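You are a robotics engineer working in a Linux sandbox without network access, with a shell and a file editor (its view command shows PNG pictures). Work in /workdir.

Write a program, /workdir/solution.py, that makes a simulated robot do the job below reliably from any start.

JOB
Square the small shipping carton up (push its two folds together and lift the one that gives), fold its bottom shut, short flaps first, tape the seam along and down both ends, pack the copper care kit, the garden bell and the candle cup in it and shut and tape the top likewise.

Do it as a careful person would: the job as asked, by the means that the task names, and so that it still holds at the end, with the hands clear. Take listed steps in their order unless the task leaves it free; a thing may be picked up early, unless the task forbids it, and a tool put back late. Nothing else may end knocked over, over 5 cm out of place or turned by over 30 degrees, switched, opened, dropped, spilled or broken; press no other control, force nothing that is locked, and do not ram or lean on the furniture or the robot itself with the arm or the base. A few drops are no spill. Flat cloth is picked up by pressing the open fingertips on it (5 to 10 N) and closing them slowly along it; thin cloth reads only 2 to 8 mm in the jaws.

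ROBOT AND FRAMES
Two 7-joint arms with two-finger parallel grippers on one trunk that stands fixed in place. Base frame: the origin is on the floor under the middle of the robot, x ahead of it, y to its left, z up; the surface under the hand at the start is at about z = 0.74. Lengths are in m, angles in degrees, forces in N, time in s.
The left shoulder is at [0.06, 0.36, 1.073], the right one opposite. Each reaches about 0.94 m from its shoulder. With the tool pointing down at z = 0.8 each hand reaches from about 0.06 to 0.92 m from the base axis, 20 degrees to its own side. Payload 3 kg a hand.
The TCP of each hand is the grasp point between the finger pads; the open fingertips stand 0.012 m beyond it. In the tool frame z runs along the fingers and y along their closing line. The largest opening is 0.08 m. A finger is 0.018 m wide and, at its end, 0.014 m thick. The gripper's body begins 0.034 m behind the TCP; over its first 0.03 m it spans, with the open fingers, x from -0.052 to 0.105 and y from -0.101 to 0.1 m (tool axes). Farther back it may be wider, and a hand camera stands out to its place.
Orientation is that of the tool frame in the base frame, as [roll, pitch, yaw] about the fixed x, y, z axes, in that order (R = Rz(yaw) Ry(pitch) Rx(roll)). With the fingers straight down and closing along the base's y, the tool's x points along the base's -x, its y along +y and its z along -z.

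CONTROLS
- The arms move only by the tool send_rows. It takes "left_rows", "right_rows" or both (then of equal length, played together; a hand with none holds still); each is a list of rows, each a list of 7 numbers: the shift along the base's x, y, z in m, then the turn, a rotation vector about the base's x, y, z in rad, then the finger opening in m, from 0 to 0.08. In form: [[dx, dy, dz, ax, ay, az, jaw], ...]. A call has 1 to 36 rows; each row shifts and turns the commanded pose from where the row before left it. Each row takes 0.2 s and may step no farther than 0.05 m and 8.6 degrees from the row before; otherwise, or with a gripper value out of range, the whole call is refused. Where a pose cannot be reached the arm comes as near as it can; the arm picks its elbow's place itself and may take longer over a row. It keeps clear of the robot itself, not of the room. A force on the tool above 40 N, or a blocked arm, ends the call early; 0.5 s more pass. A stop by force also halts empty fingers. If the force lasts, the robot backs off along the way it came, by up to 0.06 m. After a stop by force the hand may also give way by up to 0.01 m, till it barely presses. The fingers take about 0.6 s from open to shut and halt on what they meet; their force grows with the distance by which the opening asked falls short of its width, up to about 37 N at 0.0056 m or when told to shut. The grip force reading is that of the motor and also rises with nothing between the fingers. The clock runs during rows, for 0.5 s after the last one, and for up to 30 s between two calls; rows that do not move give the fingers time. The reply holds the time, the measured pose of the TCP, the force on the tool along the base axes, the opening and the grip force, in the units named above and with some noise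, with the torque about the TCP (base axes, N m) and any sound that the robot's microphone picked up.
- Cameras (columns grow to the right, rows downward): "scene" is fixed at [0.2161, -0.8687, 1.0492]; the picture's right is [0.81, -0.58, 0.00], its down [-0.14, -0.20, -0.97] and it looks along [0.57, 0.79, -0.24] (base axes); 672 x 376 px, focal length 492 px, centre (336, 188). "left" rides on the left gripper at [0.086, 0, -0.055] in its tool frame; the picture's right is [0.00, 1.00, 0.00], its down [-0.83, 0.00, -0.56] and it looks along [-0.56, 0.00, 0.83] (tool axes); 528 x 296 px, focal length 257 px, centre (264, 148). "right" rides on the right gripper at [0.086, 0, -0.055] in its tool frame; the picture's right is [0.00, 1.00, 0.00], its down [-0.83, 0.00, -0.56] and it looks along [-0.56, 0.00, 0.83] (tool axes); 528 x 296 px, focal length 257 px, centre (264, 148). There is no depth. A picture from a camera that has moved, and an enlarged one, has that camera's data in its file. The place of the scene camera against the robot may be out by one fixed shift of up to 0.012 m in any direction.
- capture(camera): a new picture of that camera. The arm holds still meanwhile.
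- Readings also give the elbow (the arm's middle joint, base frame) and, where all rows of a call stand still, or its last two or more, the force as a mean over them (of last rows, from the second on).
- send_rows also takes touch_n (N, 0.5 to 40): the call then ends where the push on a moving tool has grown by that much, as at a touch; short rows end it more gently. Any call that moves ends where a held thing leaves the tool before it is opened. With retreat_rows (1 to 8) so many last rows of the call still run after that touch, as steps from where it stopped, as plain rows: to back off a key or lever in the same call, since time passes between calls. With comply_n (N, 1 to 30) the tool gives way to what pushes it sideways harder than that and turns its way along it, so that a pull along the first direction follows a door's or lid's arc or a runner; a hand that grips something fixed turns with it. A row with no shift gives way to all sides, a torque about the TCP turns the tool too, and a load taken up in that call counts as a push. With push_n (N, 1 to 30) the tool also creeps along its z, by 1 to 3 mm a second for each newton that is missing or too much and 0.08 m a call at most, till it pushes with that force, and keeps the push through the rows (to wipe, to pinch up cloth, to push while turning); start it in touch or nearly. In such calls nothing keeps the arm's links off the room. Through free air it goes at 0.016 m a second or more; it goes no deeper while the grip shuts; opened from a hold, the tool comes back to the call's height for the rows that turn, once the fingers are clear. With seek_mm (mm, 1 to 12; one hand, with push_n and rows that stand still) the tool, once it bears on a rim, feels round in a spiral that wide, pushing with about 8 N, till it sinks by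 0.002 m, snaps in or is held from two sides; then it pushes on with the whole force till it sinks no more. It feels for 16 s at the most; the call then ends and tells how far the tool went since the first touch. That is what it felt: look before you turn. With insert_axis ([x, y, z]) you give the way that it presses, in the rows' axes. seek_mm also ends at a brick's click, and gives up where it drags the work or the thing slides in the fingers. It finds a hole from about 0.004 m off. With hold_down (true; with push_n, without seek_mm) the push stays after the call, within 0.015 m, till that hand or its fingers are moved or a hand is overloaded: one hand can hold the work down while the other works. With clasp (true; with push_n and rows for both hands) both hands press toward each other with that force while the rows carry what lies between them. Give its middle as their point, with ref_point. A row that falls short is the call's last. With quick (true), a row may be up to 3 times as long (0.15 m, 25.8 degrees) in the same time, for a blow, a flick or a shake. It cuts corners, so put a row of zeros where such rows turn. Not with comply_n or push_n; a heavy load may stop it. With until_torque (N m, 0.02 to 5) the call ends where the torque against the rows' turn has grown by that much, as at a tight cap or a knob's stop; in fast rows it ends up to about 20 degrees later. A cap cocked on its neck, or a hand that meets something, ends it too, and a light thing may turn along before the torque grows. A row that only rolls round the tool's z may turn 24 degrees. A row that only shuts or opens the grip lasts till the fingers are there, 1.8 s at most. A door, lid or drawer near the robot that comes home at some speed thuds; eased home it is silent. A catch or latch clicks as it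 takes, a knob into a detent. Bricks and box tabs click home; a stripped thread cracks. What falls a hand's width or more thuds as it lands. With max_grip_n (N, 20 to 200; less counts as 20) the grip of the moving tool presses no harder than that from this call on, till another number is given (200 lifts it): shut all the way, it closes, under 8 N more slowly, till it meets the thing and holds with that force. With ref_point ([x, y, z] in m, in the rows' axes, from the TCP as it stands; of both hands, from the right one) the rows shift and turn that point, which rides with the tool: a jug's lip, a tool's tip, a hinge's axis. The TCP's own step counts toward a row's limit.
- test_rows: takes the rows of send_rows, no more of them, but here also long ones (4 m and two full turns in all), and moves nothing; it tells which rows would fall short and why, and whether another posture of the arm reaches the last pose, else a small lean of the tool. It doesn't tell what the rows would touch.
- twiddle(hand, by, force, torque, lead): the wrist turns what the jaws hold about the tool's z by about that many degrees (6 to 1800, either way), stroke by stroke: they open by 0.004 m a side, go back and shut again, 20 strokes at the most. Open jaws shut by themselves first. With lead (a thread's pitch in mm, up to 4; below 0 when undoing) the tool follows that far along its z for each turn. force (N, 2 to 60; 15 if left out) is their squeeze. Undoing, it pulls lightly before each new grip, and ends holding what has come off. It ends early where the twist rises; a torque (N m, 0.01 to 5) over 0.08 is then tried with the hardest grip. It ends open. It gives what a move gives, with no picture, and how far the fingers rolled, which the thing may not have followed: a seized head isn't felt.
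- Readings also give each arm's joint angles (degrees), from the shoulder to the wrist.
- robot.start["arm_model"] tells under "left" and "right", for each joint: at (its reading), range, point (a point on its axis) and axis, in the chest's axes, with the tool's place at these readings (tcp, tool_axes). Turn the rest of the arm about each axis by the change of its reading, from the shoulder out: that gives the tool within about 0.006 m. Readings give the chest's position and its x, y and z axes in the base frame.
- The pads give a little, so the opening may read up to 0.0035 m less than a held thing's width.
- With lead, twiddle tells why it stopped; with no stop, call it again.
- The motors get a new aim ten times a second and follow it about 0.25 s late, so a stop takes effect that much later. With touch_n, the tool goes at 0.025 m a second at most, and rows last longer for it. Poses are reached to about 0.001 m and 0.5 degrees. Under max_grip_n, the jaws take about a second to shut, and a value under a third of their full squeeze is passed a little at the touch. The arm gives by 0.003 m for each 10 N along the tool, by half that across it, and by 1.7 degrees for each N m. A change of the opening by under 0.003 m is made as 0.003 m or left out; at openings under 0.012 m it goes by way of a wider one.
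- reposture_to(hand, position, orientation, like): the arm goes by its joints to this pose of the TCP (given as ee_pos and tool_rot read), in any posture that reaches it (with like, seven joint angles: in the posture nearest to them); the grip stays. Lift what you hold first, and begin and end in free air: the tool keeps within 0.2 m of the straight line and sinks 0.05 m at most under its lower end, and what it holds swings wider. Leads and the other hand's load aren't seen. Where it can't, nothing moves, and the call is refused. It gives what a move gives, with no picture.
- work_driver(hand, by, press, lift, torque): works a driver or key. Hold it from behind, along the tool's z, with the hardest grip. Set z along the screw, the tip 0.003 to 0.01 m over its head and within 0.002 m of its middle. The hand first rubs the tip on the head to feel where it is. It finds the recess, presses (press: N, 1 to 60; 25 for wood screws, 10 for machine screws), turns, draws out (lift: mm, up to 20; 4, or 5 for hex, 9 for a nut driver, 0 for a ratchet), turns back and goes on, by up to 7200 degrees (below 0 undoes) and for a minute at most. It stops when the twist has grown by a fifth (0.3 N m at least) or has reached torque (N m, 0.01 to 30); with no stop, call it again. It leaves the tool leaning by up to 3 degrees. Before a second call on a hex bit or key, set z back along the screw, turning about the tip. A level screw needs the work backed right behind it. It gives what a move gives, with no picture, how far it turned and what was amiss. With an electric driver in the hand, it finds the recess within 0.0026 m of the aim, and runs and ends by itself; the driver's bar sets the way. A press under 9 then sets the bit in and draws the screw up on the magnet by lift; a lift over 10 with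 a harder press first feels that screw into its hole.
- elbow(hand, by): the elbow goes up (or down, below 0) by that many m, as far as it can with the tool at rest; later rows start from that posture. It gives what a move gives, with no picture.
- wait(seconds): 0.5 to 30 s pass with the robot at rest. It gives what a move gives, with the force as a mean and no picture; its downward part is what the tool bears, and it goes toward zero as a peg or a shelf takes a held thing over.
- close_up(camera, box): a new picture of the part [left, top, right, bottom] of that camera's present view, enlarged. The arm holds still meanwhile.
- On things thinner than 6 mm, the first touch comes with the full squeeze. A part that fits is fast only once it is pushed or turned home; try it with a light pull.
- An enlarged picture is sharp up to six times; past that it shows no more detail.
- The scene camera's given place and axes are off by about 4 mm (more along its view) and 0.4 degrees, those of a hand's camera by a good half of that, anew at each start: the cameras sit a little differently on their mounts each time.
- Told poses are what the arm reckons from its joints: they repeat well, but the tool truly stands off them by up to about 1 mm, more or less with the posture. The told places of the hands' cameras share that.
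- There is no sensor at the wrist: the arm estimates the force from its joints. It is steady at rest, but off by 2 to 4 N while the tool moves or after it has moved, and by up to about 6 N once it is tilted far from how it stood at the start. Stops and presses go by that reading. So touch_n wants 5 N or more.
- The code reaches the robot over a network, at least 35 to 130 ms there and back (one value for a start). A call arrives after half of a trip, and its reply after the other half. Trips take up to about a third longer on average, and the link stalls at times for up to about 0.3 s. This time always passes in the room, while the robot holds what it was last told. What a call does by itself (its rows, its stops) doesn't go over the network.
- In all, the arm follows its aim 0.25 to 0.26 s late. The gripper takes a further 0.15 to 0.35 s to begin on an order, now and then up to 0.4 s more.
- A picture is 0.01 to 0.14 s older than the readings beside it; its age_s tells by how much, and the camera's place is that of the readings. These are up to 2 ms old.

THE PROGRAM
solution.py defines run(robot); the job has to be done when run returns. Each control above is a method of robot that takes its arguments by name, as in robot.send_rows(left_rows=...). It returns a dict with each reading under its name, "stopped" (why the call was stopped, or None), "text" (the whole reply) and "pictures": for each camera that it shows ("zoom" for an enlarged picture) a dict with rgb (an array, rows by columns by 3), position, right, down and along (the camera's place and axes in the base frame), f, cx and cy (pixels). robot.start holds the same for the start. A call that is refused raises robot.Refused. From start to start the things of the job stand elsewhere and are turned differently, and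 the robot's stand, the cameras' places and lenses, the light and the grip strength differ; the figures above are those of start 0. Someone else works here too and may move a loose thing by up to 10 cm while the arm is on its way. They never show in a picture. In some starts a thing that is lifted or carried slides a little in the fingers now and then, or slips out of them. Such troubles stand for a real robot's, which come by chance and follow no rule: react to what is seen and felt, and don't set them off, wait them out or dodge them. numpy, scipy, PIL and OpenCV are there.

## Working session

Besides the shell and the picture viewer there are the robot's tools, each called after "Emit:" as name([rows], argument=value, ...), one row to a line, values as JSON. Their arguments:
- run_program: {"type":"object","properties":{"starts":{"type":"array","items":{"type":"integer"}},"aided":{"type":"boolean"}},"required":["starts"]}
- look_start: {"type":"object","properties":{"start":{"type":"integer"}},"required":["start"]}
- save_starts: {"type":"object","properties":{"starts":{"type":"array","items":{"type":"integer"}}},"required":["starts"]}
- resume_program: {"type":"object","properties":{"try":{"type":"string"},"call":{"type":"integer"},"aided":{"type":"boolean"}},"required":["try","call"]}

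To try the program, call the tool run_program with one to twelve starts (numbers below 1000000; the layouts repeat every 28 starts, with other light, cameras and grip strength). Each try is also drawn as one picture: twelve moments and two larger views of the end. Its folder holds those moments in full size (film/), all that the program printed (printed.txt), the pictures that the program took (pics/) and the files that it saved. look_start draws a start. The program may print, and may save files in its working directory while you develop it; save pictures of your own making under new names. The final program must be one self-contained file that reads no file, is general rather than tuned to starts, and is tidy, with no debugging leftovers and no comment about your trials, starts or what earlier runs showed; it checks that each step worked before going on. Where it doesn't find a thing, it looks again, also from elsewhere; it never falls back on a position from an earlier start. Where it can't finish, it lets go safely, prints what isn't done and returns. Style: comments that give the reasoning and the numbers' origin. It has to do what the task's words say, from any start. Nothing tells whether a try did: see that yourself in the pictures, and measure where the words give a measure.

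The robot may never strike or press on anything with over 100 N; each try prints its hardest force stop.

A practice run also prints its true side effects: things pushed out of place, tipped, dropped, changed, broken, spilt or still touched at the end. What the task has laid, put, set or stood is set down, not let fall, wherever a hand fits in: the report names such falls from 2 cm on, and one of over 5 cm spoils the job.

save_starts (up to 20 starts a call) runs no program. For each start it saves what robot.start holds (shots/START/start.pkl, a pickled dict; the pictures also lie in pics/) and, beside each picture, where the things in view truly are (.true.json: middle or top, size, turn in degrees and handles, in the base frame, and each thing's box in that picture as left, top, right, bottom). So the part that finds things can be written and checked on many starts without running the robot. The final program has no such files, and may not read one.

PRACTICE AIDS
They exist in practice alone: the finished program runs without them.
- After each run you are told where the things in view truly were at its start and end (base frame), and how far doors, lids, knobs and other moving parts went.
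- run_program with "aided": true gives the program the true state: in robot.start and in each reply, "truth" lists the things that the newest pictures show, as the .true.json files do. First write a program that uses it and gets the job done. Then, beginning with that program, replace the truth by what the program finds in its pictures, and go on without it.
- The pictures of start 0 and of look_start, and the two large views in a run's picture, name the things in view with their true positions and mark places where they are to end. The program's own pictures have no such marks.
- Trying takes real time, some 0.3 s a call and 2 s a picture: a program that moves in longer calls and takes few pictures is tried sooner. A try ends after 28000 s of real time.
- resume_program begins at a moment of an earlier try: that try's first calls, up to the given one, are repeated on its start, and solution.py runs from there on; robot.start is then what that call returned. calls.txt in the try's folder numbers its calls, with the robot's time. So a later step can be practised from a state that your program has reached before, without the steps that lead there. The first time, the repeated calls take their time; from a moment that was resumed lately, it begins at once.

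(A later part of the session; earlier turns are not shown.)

View /workdir/v/a.png

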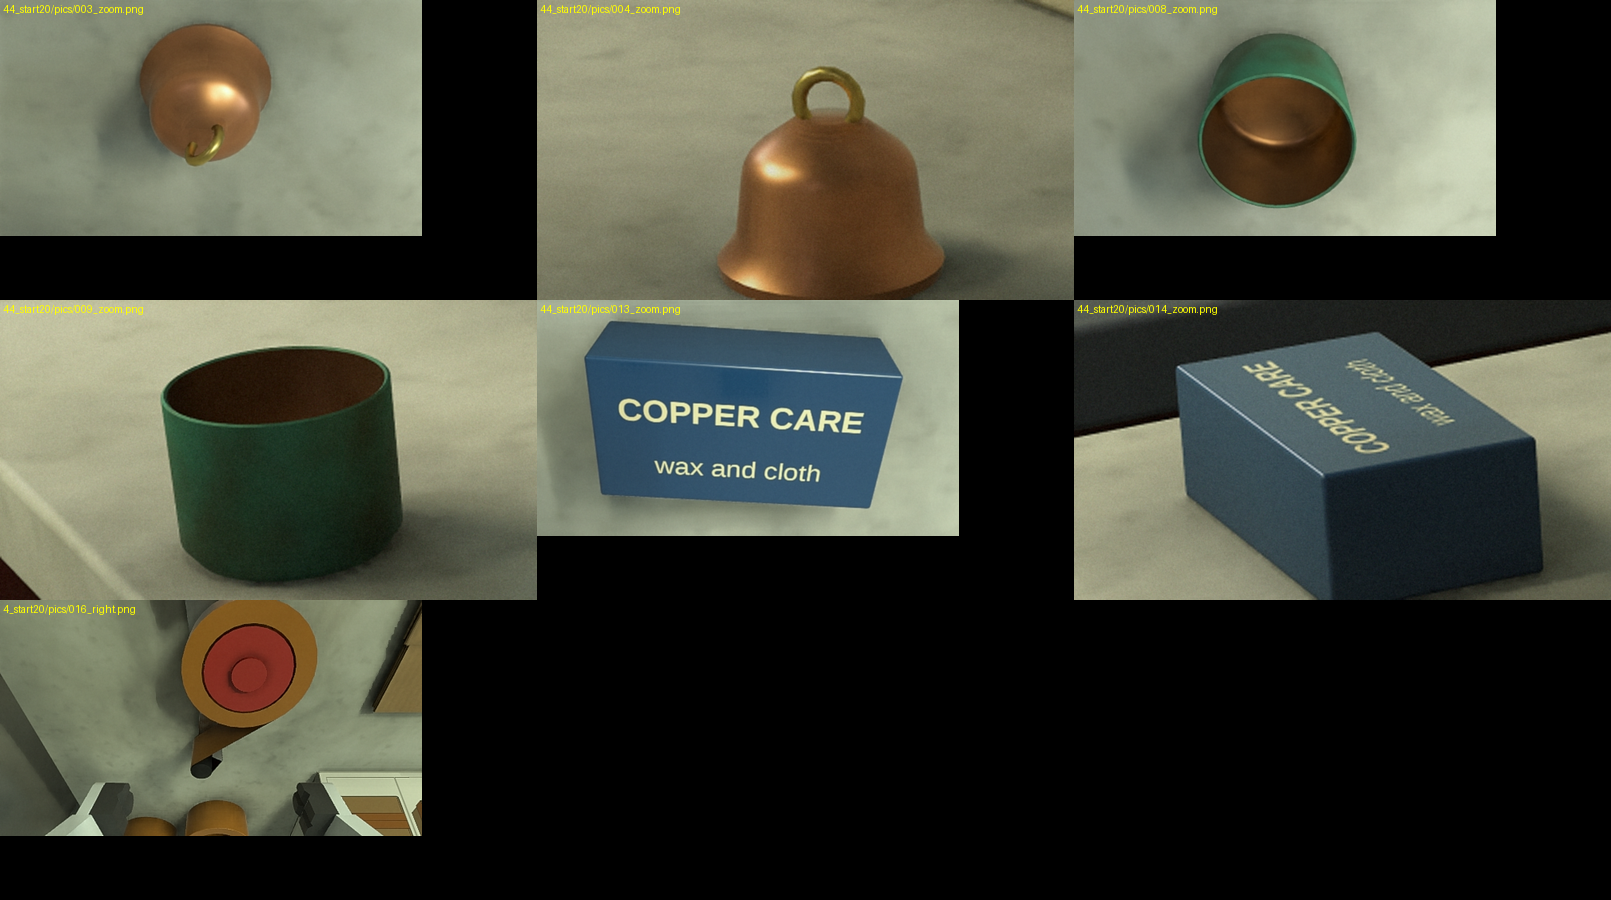

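```bash
cd /workdir; ls; ls tools ex; cat tools/lib0.py
```

```text
__pycache__
ex
pics
runs
shots
solution.py
start0
tools
v
ex:
e1.py
e10.py
e11.py
e12.py
e13.py
e14.py
e15.py
e16.py
e17.py
e18.py
e19.py
e2.py
e20.py
e21.py
e22.py
e23.py
e24.py
e25.py
e26.py
e27.py
e28.py
e29.py
e3.py
e30.py
e4.py
e5.py
e6.py
e7.py
e8.py
e9.py

tools:
geo.py
k1.py
k2.py
k3.py
k4.py
k5.py
kin.py
last.sh
lay.py
lib0.py
mk.sh
mont.py
ortho.py
pv.py
import numpy as np, time
from scipy.spatial.transform import Rotation as Rot
from PIL import Image
np.set_printoptions(precision=4,suppress=True,linewidth=160)
def A(*a): return np.array(a if len(a)>1 else a[0],float)
def unit(v): v=np.asarray(v,float); return v/np.linalg.norm(v)
def rv(v): return Rot.from_rotvec(v).as_matrix()
def rot(axis,deg): return rv(unit(axis)*np.radians(deg))
def logR(R): return Rot.from_matrix(R).as_rotvec()
def frame(z,y=None,x=None):
    z=unit(z)
    if y is not None:
        y=np.asarray(y,float); y=unit(y-z*(y@z)); x=np.cross(y,z)
    else:
        x=np.asarray(x,float); x=unit(x-z*(x@z)); y=np.cross(z,x)
    return np.column_stack([x,y,z])
DOWN=np.diag([-1.,1,-1])
EX,EY,EZ=np.eye(3)
class Bot:
    def __init__(s,robot):
        s.r=robot; s.last=robot.start; s.cmd={}; s.jaw={}; s.truth={}
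        s.note(robot.start)
        for h in 'LR': s.cmd[h]=s.pose(h); s.jaw[h]=s.gap(h)
    def n(s,h): return {'L':'left','R':'right'}[h]
    def note(s,r):
        if 'left_ee_pos' in r: s.last=r
        for t in r.get('truth',[]) or []: s.truth[t['name'].replace('small shipping carton','c').strip()]=t
        return r
    def pose(s,h): return A(s.last[s.n(h)+'_ee_pos']),Rot.from_euler('xyz',s.last[s.n(h)+'_tool_rot'],degrees=True).as_matrix()
    def gap(s,h): return s.last[s.n(h)+'_finger_gap']
    def force(s,h): return A(s.last[s.n(h)+'_ft_force'])
    def q(s,h): return A(s.last[s.n(h)+'_joint angles'])
    def show(s,tag,hs='LR',q=False):
        for h in hs:
            p,R=s.pose(h)
            f=lambda v,n=1:'('+' '.join(f'{x:.{n}f}' for x in v)+')'
            print(f"[{s.last['time']:.0f}] {tag} {h} p={f(p,4)} e={f((p-s.cmd[h][0])*1000)} eR={np.degrees(np.linalg.norm(logR(R@s.cmd[h][1].T))):.1f} F={f(s.force(h))} T={f(s.last[s.n(h)+'_torque'],2)} g={s.gap(h)}"+(f" q={f(s.q(h),0)}" if q else ''))
    def path(s,v=0.2,w=35,**kw):
        """kw: L=[(p,R,jaw)...], R=[...] waypoints, same count; None entries keep."""
        way={h:kw.pop(h) for h in 'LR' if h in kw}
        cur={h:(s.cmd[h][0].copy(),s.cmd[h][1].copy(),s.jaw[h]) for h in way}
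        seq={h:[] for h in way}
        for k in range(len(next(iter(way.values())))):
            tg={};n=1
            for h in way:
                t=list(way[h][k])+[None]*3
                tg[h]=tuple(cur[h][i] if t[i] is None else t[i] for i in range(3))
                n=max(n,np.ceil(np.linalg.norm(tg[h][0]-cur[h][0])/min(v*0.2,0.049)-1e-6),np.ceil(np.degrees(np.linalg.norm(logR(tg[h][1]@cur[h][1].T)))/min(w*0.2,8.4)-1e-6))
            n=int(n)
            for h in way:
                dp=(tg[h][0]-cur[h][0])/n; dr=logR(tg[h][1]@cur[h][1].T)/n
                for i in range(n): seq[h].append(list(dp)+list(dr)+[float(tg[h][2])])
                cur[h]=tg[h]
        N=len(next(iter(seq.values())))
        for i in range(0,N,36):
            r=s.note(s.r.send_rows(**{s.n(h)+'_rows':[[float(x) for x in row] for row in seq[h][i:i+36]] for h in way},**kw))
            for h in way:
                p,R=s.cmd[h]
                for row in seq[h][i:i+36]: p=p+row[:3]; R=rv(row[3:6])@R
                s.cmd[h]=(p,R); s.jaw[h]=seq[h][i:i+36][-1][6]
            if r['stopped']:
                print('STOPPED',r['stopped'][:90])
                for h in way: s.cmd[h]=s.pose(h)
                return r
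            extra=[l for l in r['text'].split('\n') if not l.startswith(('left_','right_','chest','time','left joints','right joints'))]
            extra=[l for l in extra if not l.startswith('stops so far')]
            if extra: print('   NOTE',' | '.join(extra))
            if 'commanded pose is now' in r['text'] or 'short' in r['text']:
                for h in way: s.cmd[h]=s.pose(h)
                return r
        return r
    def go(s,h,p=None,R=None,jaw=None,**kw): return s.path(**{h:[(None if p is None else A(p),R,jaw)]},**kw)
    def cap(s,cam):
        r=s.note(s.r.capture(camera=cam)); return r['pictures'][cam]
    def zoom(s,cam,box):
        r=s.note(s.r.close_up(camera=cam,box=[int(b) for b in box])); return r['pictures']['zoom']
    def repost(s,h,p,R,like=None):
        kw={} if like is None else {'like':[float(x) for x in like]}
        r=s.note(s.r.reposture_to(hand=s.n(h),position=[float(x) for x in p],orientation=[float(x) for x in Rot.from_matrix(R).as_euler('xyz',degrees=True)],**kw))
        s.cmd[h]=(A(p),R); return r
def proj(pic,P):
    d=np.asarray(P,float)-A(pic['position'])
    z=d@A(pic['along'])
    return np.stack([pic['cx']+pic['f']*(d@A(pic['right']))/z,pic['cy']+pic['f']*(d@A(pic['down']))/z],-1)
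CAMP=A(0.086,0,-0.055); CAMZ=unit([-0.5625,0,0.8268])
def campose(eye,target,right):
    """tool pose that puts hand camera at eye looking at target"""
    C=frame(A(target)-A(eye),y=right)      # x = up
    Ct=frame(CAMZ,y=[0,1,0])
    R=C@Ct.T
    return A(eye)-R@CAMP,R
def cstate(b,tag='',cam='scene',only=None):
    b.truth={}
    if cam: b.cap(cam)
    T=b.truth; c=T.get('c')
    s=f"  <{tag}> "
    if c: s+=f"c={c['centre']} yaw={c['yaw']} tilt={c['tilt']} "
    for k,t in sorted(T.items()):
        if 'now' in t and (only is None or only in k): s+=''.join(w[0] for w in k.split()[1:])+f"={t['now']:.1f} "
    print(s)
def szoom(b,P,half=0.06):
    pic=b.r.start['pictures'].get('scene') or b.scene
    u=proj(pic,P); d=np.linalg.norm(A(P)-A(pic['position'])); w=pic['f']*half/d
    return b.zoom('scene',[max(0,u[0]-w*1.78),max(0,u[1]-w),min(672,u[0]+w*1.78),min(376,u[1]+w)])
def hzoom(b,h,P,z=3):
    p,R=b.pose(h); C=R@frame(CAMZ,y=[0,1,0])
    pic=dict(position=p+R@CAMP,along=C[:,2],right=C[:,1],down=-C[:,0],f=257,cx=264,cy=148)
    u=np.clip(proj(pic,P),[264/z,148/z],[528-264/z,296-148/z])
    return b.zoom(b.n(h),[u[0]-264/z,u[1]-148/z,u[0]+264/z,u[1]+148/z])
def pick_gun(b,du=0.035):
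    for k in range(3):
        b.go('R',A(0.65,-0.5,0.98),DOWN,0.05); b.cap('right')
        t=b.truth['red tape gun']; H=A(t['handles'][0]); u=unit(A(t['centre'])-H); u=rot(EZ,-np.degrees(np.arctan2(18,94)))@u
        G=frame(EZ,x=u); R=G@DOWN; p=H+u*du
        b.path(R=[(p+EZ*0.08,R),(p,)],v=0.15); b.go('R',jaw=0.0)
        r=b.go('R',p+EZ*0.12,v=0.06)
        if b.gap('R')>0.015: return p,R
    raise Exception('no gun')
ROLLER=A(0.2368,-0.0324,0)
def grip(phi=26,du=0.04,w=-0.005):
    return A(du,0,w),frame(A(np.sin(np.radians(phi)),0,-np.cos(np.radians(phi))),x=EX)
def gunG(t,th):
    "gun axes: travel along -t, nose tilted th toward +t"
    return frame(np.cross(t,EZ),x=t*np.sin(np.radians(th))-EZ*np.cos(np.radians(th)))
def gtool(G,roller,g): return roller+G@(g[0]-ROLLER),G@g[1]
def gunrep(b,g,tag='',cam='right'):
    if cam: b.truth.pop('red tape gun',None); b.cap(cam)
    t=b.truth.get('red tape gun')
    if not t: print('gun unseen'); return
    p,R=b.pose('R'); G=R@g[1].T; o=p-G@g[0]
    print(' gun',tag,'H',(G.T@(A(t['handles'][0])-o)*1000).round(1),'C',(G.T@(A(t['centre'])-o)*1000).round(1),t.get('yaw'),t.get('tilt'),'gap',b.gap('R'),b.last['right_grip_force'])
def pick2(b,g):
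    b.go('R',A(0.65,-0.5,0.98),DOWN,0.05); b.cap('right')
    t=b.truth['red tape gun']; H=A(t['handles'][0]); u=unit(A(t['centre'])-H); u=rot(EZ,-np.degrees(np.arctan2(18,94)))@u
    G=frame(EZ,x=u); R=G@g[1]; p=H+G@g[0]
    q=b.q('R'); b.go('R',R=rot(EZ,-90)@DOWN,w=42); 
    if b.q('R')[6]>q[6]: b.go('R',R=DOWN,w=42); b.go('R',R=rot(EZ,90)@DOWN,w=42)
    b.go('R',p+EZ*0.1,R,w=42); b.show('pre','R',True)
    b.go('R',p+EZ*0.01,v=0.15); b.go('R',p,v=0.03); b.show('at','R'); b.go('R',jaw=0.0); b.show('shut','R'); gunrep(b,g,'shut')
    b.go('R',p+EZ*0.12,v=0.06); gunrep(b,g,'up')
    return p,R
def cframe(b):
    c=A(b.truth['c']['centre']); c[2]=0.74; yaw=b.truth['c']['yaw']
    a=rot(EZ,yaw+90)@EX; l=np.cross(EZ,a)
    return (lambda x,y,z: c+a*x+l*y+EZ*z),a,l
TIP=A(-0.009,0,0.012)
def tcp(p,R): return p-R@TIP
def square(b):
    P,a,l=cframe(b)
    RL=rot(a,-5)@frame(-EZ,x=l); RR=rot(a,5)@frame(-EZ,x=-l)
    b.path(L=[(tcp(P(0,0.125,0.08),RL),RL,0.05)],R=[(tcp(P(0,-0.275,0.08),RR),RR,0.05)])
    b.path(L=[(tcp(P(0,0.115,0.0019),RL),RL)],R=[(tcp(P(0,-0.265,0.0098),RR),RR)],v=0.08)
    b.path(L=[(tcp(P(0,0.102,0.0019),RL),)],R=[(tcp(P(0,-0.252,0.0098),RR),)],v=0.02)
    def C(th,pre=0,dz=0): t=np.radians(th); return P(0,-0.11-0.15*np.cos(t)+pre,0.0036+0.001+0.15*np.sin(t)+dz)
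    b.path(L=[(tcp(P(0,0.102+k,0.0019),RL),) for k in (0,0,.004,.008,.012)],R=[(tcp(C(th,pre),RR),) for th,pre in ((5,.008),(10,.006),(15,.003),(20,.001),(30,0.0))],v=0.04)
    RL2=rot(a,-33)@frame(-EZ,x=l)
    b.go('L',P(0,0.121,0.0005)-RL2@A(0.009,0,0.012),RL2,v=0.03)
    return P,a,l,C,RR
def boxpose(b):
    "centre, seam direction (left wall -> right wall or so)"
    L=A(b.truth['c left wall']['centre']); R=A(b.truth['c right wall']['centre'])
    return (L+R)/2,unit((L-R)*A(1,1,0))
```

```bash
cd /workdir; cat tools/lay.py; python3 tools/lay.py; cat tools/mk.sh tools/last.sh tools/mont.py; cat shots/20/pics/000_scene.true.json
```

```text
import json,glob,numpy as np
def lay(i):
    T={}
    for f in glob.glob(f'/workdir/shots/{i}/pics/000_*.true.json'):
        d=json.load(open(f)); d=d if isinstance(d,list) else d.get('things',d)
        for t in d: T[t['name'].replace('small shipping carton','c').strip()]=t
    return T
if __name__=='__main__':
  names=set()
  for i in range(28):
    T=lay(i); names|=set(T)
    f=lambda k:('%5.2f %5.2f %4d'%(*T[k]['centre'][:2],T[k]['yaw'])) if k in T else ' '*16
    print('%2d'%i,'|'.join(f(k) for k in ('c','copper care kit','garden bell','candle cup','red tape gun','carton leaflet')))
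  print([n for n in names if not n.startswith('c ')])
  for i in (12,17,18,19,25,4,7):
    T=lay(i); print(i,[(k,t['centre'],t.get('size'),t.get('yaw')) for k,t in T.items() if not k.startswith('c ') and k not in ('c','copper care kit','garden bell','candle cup','red tape gun')])
 0  0.71 -0.27  -80| 0.60 -0.06  -92| 0.69  0.04   49| 0.77 -0.06  167|                |                
 1  0.72 -0.19  -94| 0.64  0.14 -134| 0.64  0.01 -126| 0.81  0.14 -129|                |                
 2  0.74 -0.17  -90| 0.69  0.12   26| 0.78  0.12  -76| 0.81  0.21  146|                |                
 3  0.72 -0.22  -64| 0.75  0.05  -32| 0.87  0.02  -12| 0.71  0.17  -45|                |                
 4  0.74 -0.12  -90| 0.68  0.08 -103| 0.88  0.15 -125| 0.78  0.28 -101| 0.77 -0.56   10|                
 5  0.70 -0.11  -67| 0.73  0.30  -64| 0.74  0.08    8| 0.61  0.14  120| 0.75 -0.54   19| 1.00 -0.10  -78
 6  0.75 -0.16  -90| 0.72  0.04   18| 0.84  0.06 -103| 0.73  0.15  -70|                |                
 7  0.76 -0.19  -91| 0.80  0.23  109| 0.78  0.04  -12| 0.70  0.25   57|                |                
 8  0.69 -0.15  -74| 0.80  0.21  -37| 0.85  0.04 -115| 0.67  0.24  140|                |                
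 9  0.75 -0.16 -107| 0.67  0.11   24| 0.77  0.01  107| 0.55  0.14 -154| 0.72 -0.56   10|                
10  0.70 -0.21  -99| 0.60  0.01   36| 0.70 -0.02   57| 0.63  0.20   98| 0.72 -0.61   10|                
11  0.73 -0.10  -97| 0.81  0.12   89| 0.70  0.18  130| 0.59  0.12  153| 0.70 -0.53   17|                
12  0.70 -0.21  -81| 0.68  0.16  168| 0.75  0.00  -21| 0.82  0.15 -133|                |                
13  0.69 -0.19  -65| 0.89  0.17  173| 0.72  0.05  139| 0.67  0.18  -45|                |                
14  0.70 -0.17 -103| 0.68  0.09   22| 0.78  0.03 -163| 0.57  0.00 -108| 0.70 -0.65   17|                
15  0.72 -0.17 -113| 0.70  0.07 -130| 0.88 -0.04   36| 0.66  0.20  -12|                |                
16  0.73 -0.26 -106| 0.60  0.09 -166| 0.65 -0.05  115| 0.73  0.20 -156| 0.72 -0.66   10|                
17  0.65 -0.18  -97| 0.73  0.09    4| 0.69 -0.01   62| 0.72  0.19 -130|                |                
18  0.68 -0.17  -73| 0.65  0.03 -173| 0.77  0.15    9| 0.81  0.06  147|                |                
19  0.69 -0.07  -90| 0.69  0.22  -10| 0.59  0.17   28| 0.82  0.25  115| 0.72 -0.51   10| 1.03 -0.15  -90
20  0.69 -0.07  -90| 0.71  0.34   86| 0.83  0.20  -48| 0.55  0.23 -122|                |                
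21  0.69 -0.04  -77| 0.77  0.20 -148| 0.89  0.26  164| 0.64  0.16  141|                |                
22  0.72 -0.12  -84| 0.81  0.21  -77| 0.65  0.04  -82| 0.61  0.19 -146| 0.70 -0.46   11|                
23  0.69 -0.11  -94| 0.82  0.08  144| 0.76  0.33  106| 0.71  0.13 -168|                |                
24  0.74 -0.12  -90| 0.70  0.26  138| 0.73  0.13  176| 0.86  0.17 -140|                |                
25                 | 0.64  0.10  114| 0.79  0.04  -24| 0.78  0.18   85|                |                
26  0.72 -0.27  -90| 0.60  0.01    9| 0.71  0.05  152| 0.71 -0.08  115| 0.71 -0.68   -7|                
27  0.67 -0.14  -74| 0.67  0.14  -35| 0.82  0.07   56| 0.90  0.20  -89|                |                
['candle cup', 'c', 'red tape gun', 'copper care kit', 'carton leaflet', 'garden bell']
12 []
17 []
18 []
19 [('carton leaflet', [1.029, -0.15, 0.873], [0.42, 0.193, 0.265], -90.0)]
25 []
4 []
7 []
#!/bin/bash
cd /workdir; cat tools/lib0.py "$@" > solution.py; python3 -m py_compile solution.py
#!/bin/bash
# montage of the pictures of the last run: cols scale [pattern]
cd /workdir; d=$(ls -d runs/* | tail -1); python3 tools/mont.py v/a.png ${1:-3} ${2:-0.8} $(ls $d/pics/*${3}*.png | grep -v /000_)
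import sys
from PIL import Image, ImageDraw
def mont(files,out,cols=3,scale=1.0,labels=None):
    ims=[Image.open(f).convert('RGB') for f in files]
    w=int(max(i.width for i in ims)*scale);h=int(max(i.height for i in ims)*scale)
    rows=(len(ims)+cols-1)//cols
    M=Image.new('RGB',(w*cols,h*rows))
    for k,i in enumerate(ims):
        i=i.resize((int(i.width*scale),int(i.height*scale)),Image.LANCZOS)
        d=ImageDraw.Draw(i); d.text((3,3),labels[k] if labels else files[k][-28:],fill=(255,255,0))
        M.paste(i,((k%cols)*w,(k//cols)*h))
    M.save(out)
if __name__=='__main__':
    mont(sys.argv[4:],sys.argv[1],int(sys.argv[2]),float(sys.argv[3]))
{"time_s": 0.0, "things": [{"name": "small shipping carton", "centre": [0.69, -0.075, 0.742], "size": [0.22, 0.111, 0.004], "yaw": -90.0, "tilt": 0, "foot_top_z": [0.74, 0.743]}, {"name": "copper care kit", "centre": [0.715, 0.345, 0.756], "size": [0.092, 0.05, 0.032], "yaw": 86.0, "tilt": 0, "foot_top_z": [0.74, 0.772], "box": [225, 158, 260, 184]}, {"name": "small shipping carton inside", "top": [0.64, -0.075, 0.818], "size": [0.208, 0.138], "yaw": -90.0}, {"name": "garden bell", "centre": [0.826, 0.197, 0.765], "size": [0.053, 0.053, 0.051], "yaw": -48.0, "tilt": 0, "foot_top_z": [0.74, 0.791], "box": [303, 165, 325, 189]}, {"name": "candle cup", "centre": [0.55, 0.226, 0.759], "size": [0.049, 0.048, 0.038], "yaw": -122.0, "tilt": 0, "foot_top_z": [0.74, 0.778], "box": [180, 187, 207, 212]}, {"name": "small shipping carton back bottom flap", "centre": [0.596, -0.225, 0.751], "handles": [[0.566, -0.261, 0.751]], "moves": "turns", "axis": [0.0, -1.0, 0.0], "pivot": [0.634, -0.225, 0.751], "now": 0.0, "shut_open": [90.0, 0.0], "box": [280, 258, 413, 348]}, {"name": "small shipping carton right bottom flap", "centre": [0.6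, -0.26, 0.744], "handles": [[0.57, -0.236, 0.744]], "moves": "turns", "axis": [0.0, 1.0, -0.03], "pivot": [0.638, -0.26, 0.744], "now": -0.0, "shut_open": [90.0, 0.0], "box": [307, 297, 414, 350]}, {"name": "small shipping carton front bottom flap", "centre": [0.596, -0.075, 0.742], "handles": [[0.566, -0.039, 0.742]], "moves": "turns", "axis": [0.0, 1.0, 0.0], "pivot": [0.634, -0.075, 0.742], "now": 0.0, "shut_open": [90.0, 0.0], "box": [239, 240, 316, 298]}, {"name": "small shipping carton back wall", "centre": [0.69, -0.225, 0.751], "moves": "turns", "axis": [-1.0, 0.0, 0.0], "pivot": [0.69, -0.335, 0.749], "now": 178.0, "shut_open": [90.0, 0.0], "box": [319, 239, 473, 327]}, {"name": "small shipping carton left bottom flap", "centre": [0.6, -0.04, 0.748], "handles": [[0.57, -0.064, 0.749]], "moves": "turns", "axis": [0.0, -1.0, 0.03], "pivot": [0.638, -0.04, 0.748], "now": 0.0, "shut_open": [90.0, 0.0], "box": [241, 228, 321, 271]}, {"name": "small shipping carton right wall", "centre": [0.69, -0.26, 0.744], "moves": "turns", "axis": [-1.0, 0.0, 0.0], "pivot": [0.69, -0.185, 0.743], "now": 2.0, "shut_open": [90.0, 0.0], "box": [415, 300, 471, 328]}, {"name": "small shipping carton left wall", "centre": [0.69, -0.04, 0.748], "moves": "turns", "axis": [-1.0, 0.0, 0.0], "pivot": [0.69, -0.115, 0.749], "now": 2.0, "shut_open": [90.0, 0.0], "box": [277, 214, 371, 257]}, {"name": "small shipping carton back top flap", "centre": [0.784, -0.225, 0.751], "handles": [[0.814, -0.225, 0.751]], "moves": "turns", "axis": [0.0, 1.0, 0.0], "pivot": [0.746, -0.225, 0.751], "now": 0.0, "shut_open": [90.0, 0.0], "box": [374, 229, 504, 296]}, {"name": "small shipping carton right top flap", "centre": [0.78, -0.26, 0.744], "handles": [[0.81, -0.26, 0.744]], "moves": "turns", "axis": [0.0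, -1.0, 0.03], "pivot": [0.742, -0.26, 0.744], "now": -0.0, "shut_open": [90.0, 0.0], "box": [473, 282, 502, 298]}, {"name": "small shipping carton front top flap", "centre": [0.784, -0.075, 0.742], "handles": [[0.814, -0.075, 0.742]], "moves": "turns", "axis": [0.0, -1.0, 0.0], "pivot": [0.746, -0.075, 0.742], "now": 0.0, "shut_open": [90.0, 0.0]}, {"name": "small shipping carton left top flap", "centre": [0.78, -0.04, 0.748], "handles": [[0.81, -0.04, 0.748]], "moves": "turns", "axis": [0.0, 1.0, -0.03], "pivot": [0.742, -0.04, 0.748], "now": 0.0, "shut_open": [90.0, 0.0], "box": [324, 205, 402, 239]}]}
```

```bash
cd /workdir; for e in 13 18 19 20 21 29; do echo "=== e$e"; cat ex/e$e.py; done
```

```text
=== e13
def run(robot):
    b=Bot(robot); cstate(b,'0',only='left wall')
    P,a,l=cframe(b); th=np.radians(b.truth['c left wall']['now'])
    h0=0.108; c0=P(0,-0.075/np.tan(th),0.0786)
    Rs={};offs={}
    for h,sg in (('L',1),('R',-1)):
        Rs[h]=rot(a,-sg*75)@frame(-EZ,x=sg*l); offs[h]=-a*0.02+EZ*(h0-0.0786)-l*(h0-0.0786)/np.tan(th)
    def pose(h,c,Q,gap): sg=1 if h=='L' else -1; return (tcp(c+Q@(offs[h]+l*sg*(0.1136+gap)),Q@Rs[h]),Q@Rs[h],0.03)
    def both(seq,**k): return b.path(**{h:[pose(h,*s) for s in seq] for h in 'LR'},**k)
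    I=np.eye(3)
    both([(c0+EZ*0.1,I,0.04),(c0,I,0.015)]); b.show('pre',q=True)
    both([(c0,I,-0.0035)],v=0.02); b.show('clasp'); cstate(b,'clasp',only='left wall')
    c1=A(0.68,-0.1,0.74+0.1305)
    both([(c0+EZ*0.04,I,-0.0035)]+[(c1+EZ*0.035,rot(l,t),-0.0035) for t in (30,60,90)],v=0.1,w=25); b.show('turned',q=True); cstate(b,'turned',only='left wall')
    Q=rot(l,90)
    both([(c1+EZ*0.001,Q,-0.0035)],v=0.04); b.show('down')
    both([(c1+EZ*0.001,Q,0.02)],v=0.03); cstate(b,'free')
    b.path(L=[(b.cmd['L'][0]+EY*0.05+EZ*0.15,)],R=[(b.cmd['R'][0]-EY*0.05+EZ*0.15,)])
    b.path(L=[(A(0.6,0.15,1.1),DOWN)],R=[(A(0.6,-0.35,1.1),DOWN)]); b.show('end',q=True); cstate(b,'end'); print(b.truth['c inside'])
=== e18
def run(robot):
    b=Bot(robot); cstate(b,'0',only='bottom')
    C=(A(b.truth['c left wall']['centre'])+A(b.truth['c right wall']['centre']))/2; l=EY; s=EX
    zs=C[2]+0.052
    def pose(h,d,u,jaw=0.08):
        sg=1 if h=='L' else -1
        return A(C[0],C[1],zs+u+0.012)+l*sg*(0.11-d+jaw/2),DOWN,jaw
    def both(seq,**k): return b.path(**{h:[pose(h,*x) for x in seq] for h in 'LR'},**k)
    both([(-0.035,0.1),(-0.035,0.055)]); b.show('pre',q=True)
    for x in ((0,0.055),(0.03,0.04),(0.03,0.0),(0.03,-0.02),(0.025,-0.036),(0.018,-0.036,0.04),(0.012,-0.036,0.025),(0.008,-0.036,0.014)):
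        both([x],v=0.04); b.show(x); cstate(b,x,only='t bottom')
    b.cap('left')
    both([(0.025,-0.036,0.06),(0.03,0.05)],v=0.06); cstate(b,'rel',only='bottom')
    b.note(robot.wait(seconds=10)); cstate(b,'rel10',only='bottom')
=== e19
def run(robot):
    b=Bot(robot); cstate(b,'0',only='bottom')
    C,s=boxpose(b); n=np.cross(s,EZ); yw=np.degrees(np.arctan2(s[1],s[0]))
    b.path(L=[(A(0.62,0.25,1.08),)],R=[(A(0.7,-0.22,1.08),)])
    off=n*0.0768+EZ*0.118; R0=rot(EZ,yw)@DOWN
    b.go('R',C+off+EZ*0.05,R0,0.04); b.go('R',C+off,v=0.08); b.go('R',jaw=0); b.show('pinch','R',True)
    C1=A(0.68,-0.12,C[2])
    b.path(R=[(C+(C1-C)*t+rot(EZ,-t*yw)@off,rot(EZ,-t*yw)@R0) for t in np.arange(1,7)/6],v=0.1,w=25); b.go('R',jaw=0.04); b.go('R',b.cmd['R'][0]+EZ*0.06); cstate(b,'yawed',only='bottom')
    C,s=boxpose(b); print(C,s); l=np.cross(EZ,s)
    zs=C[2]+0.0555
    def pose(h,i,u,tilt=45):
        sg=1 if h=='L' else -1
        R=rot(s,-sg*(90-tilt))@frame(-EZ,x=sg*l)
        p=A(C[0],C[1],zs+u)+l*sg*(0.075-i)
        return p-R@A(0.009,0,0.012),R,0.06
    def both(seq,**k): return b.path(**{h:[pose(h,*x) for x in seq] for h in 'LR'},**k)
    both([(-0.06,0.12),(-0.03,0.05)]); b.show('pre',q=True)
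    for i,u in ((-0.005,0.05),(0.025,0.04),(0.045,0.02),(0.05,0.003),(0.05,0.0)):
        both([(i,u)],v=0.04); b.show((i,u)); cstate(b,(i,u),only='bottom')
    b.note(robot.wait(seconds=10))
    both([(0.045,0.025),(0.01,0.05),(-0.03,0.09)],v=0.06); cstate(b,'rel',only='bottom')
    C,s=boxpose(b); print(C,s); l=np.cross(EZ,s)
    RS=rot(l,-30)@frame(-EZ,y=l)
    def ps(x,u,jaw=0.08): return A(C[0],C[1],zs+u)+s*x-RS@A(0.009,0,0.012),RS,jaw
    b.path(R=[(A(0.65,-0.45,1.1),DOWN)],L=[ps(-0.08,0.1)]); b.show('preS','L',True)
    for u,j in ((0.03,0.08),(0.01,0.07),(0.002,0.06),(0.0,0.06)):
        b.path(L=[ps(-0.08,u,j)],v=0.05); b.show('S','L'); cstate(b,'S',only='bottom')
=== e20
def run(robot):
    b=Bot(robot); cstate(b,'0',only='bottom')
    C,s=boxpose(b); l=np.cross(EZ,s); print(C,s)
    b.go('L',b.cmd['L'][0]-EZ*0.012,v=0.03); b.show('hold','L'); cstate(b,'hold',only='bottom')
    g=grip(); pick2(b,g)
    zt=C[2]+0.0555+0.0036
    def gp(x,z,th=0): return gtool(gunG(s,th),A(C[0],C[1],zt+z)+s*x,g)
    b.path(R=[(A(0.7,-0.4,1.15),)])
    p,R=gp(0.15,0.08); b.path(R=[(p-l*0.15,R),(p,)],w=30); b.show('over','R',True)
    b.path(R=[gp(0.14,-0.055)],v=0.08); b.show('by','R',True); gunrep(b,g,'by')
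    for x in (0.128,0.124,0.120,0.116):
        b.path(R=[gp(x,-0.055)],v=0.02); b.show(x); cstate(b,x,only='bottom')
=== e21
def run(robot):
    b=Bot(robot); b.jaw['R']=0; b.cap('scene'); b.scene=b.last['pictures']['scene']
    C=A(0.68,-0.1225,0.871); s=EX; l=EY
    g=grip()
    zt=C[2]+0.0555+0.0036
    def gp(x,z,th=0): return gtool(gunG(s,th),A(C[0],C[1],zt+z)+s*x,g)
    b.cmd['R']=gp(0.116,-0.055)
    for x,z in ((0.116,-0.03),(0.116,-0.005),(0.112,0.005),(0.10,0.008),(0.08,0.008),(0.05,0.008),(0.02,0.008)):
        b.path(R=[gp(x,z)],v=0.03); b.show((x,z),'R')
    cstate(b,'mid',only='g bottom'); gunrep(b,g,'mid'); szoom(b,A(0.72,-0.12,0.93),0.06)
    b.go('L',b.cmd['L'][0]+EZ*0.05-EX*0.03,v=0.05); cstate(b,'Lfree',only='bottom'); b.cap('left')
    b.go('L',*campose(A(0.68,0.1,1.06),A(0.72,-0.12,0.93),-EX)); b.show('L','L',True); b.cap('left')
    for x,z in ((-0.01,0.008),(-0.04,0.008)):
        b.path(R=[gp(x,z)],v=0.03); b.show((x,z),'R'); cstate(b,x,cam='left',only='bottom')
    print(b.truth.keys())
=== e29
def run(robot):
    b=Bot(robot); b.jaw['R']=0; b.scene=b.cap('scene')
    C=A(0.677,-0.1215,0.871); s=EX; l=EY
    g=grip()
    zt=C[2]+0.0555+0.0036
    def gp(x,z,th=0): return gtool(gunG(s,th),A(C[0],C[1],zt+z)+s*x,g)
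    def rest(tag): b.show(tag,'R',True)
    RL=rot(s,-40)@frame(-EZ,x=l)
    def lp(u): return A(C[0],C[1],zt+u)+s*0.02+l*0.06-RL@A(0.009,0,0.012),RL,0.06
    b.go('L',b.cmd['L'][0]+EZ*0.06+EY*0.05); b.go('L',R=DOWN); b.path(L=[lp(0.03)]); b.path(L=[lp(-0.011)],v=0.04); b.show('hold','L',True)
    b.path(R=[gp(-0.045,0.007)],v=0.03)
    r=b.note(robot.elbow(hand='right',by=0.3))
    b.path(R=[gp(-0.10,0.008,10),gp(-0.1136,0.008,14)],v=0.03,w=20); 
    for p in ((-0.12,0.006,24),(-0.122,0.003,37),(-0.123,0.001,50),(-0.123,-0.002,62),(-0.120,-0.008,64),(-0.117,-0.015,64),(-0.115,-0.022,64),(-0.114,-0.03,64),(-0.113,-0.038,64),(-0.112,-0.046,64),(-0.111,-0.054,63),(-0.11,-0.062,62)):
        b.path(R=[gp(*p)],v=0.02,w=15); rest(p)
    szoom(b,A(0.56,-0.12,0.89),0.08)
    for x,th in ((-0.124,50),(-0.126,44),(-0.127,40),(-0.128,37),(-0.129,34),(-0.16,34)):
        b.path(R=[gp(x,-0.062,th)],v=0.03,w=15); b.show((x,th),'R',True)
    b.path(R=[gp(-0.17,0.05,20)],v=0.1)
    szoom(b,A(0.56,-0.12,0.89),0.08)
```

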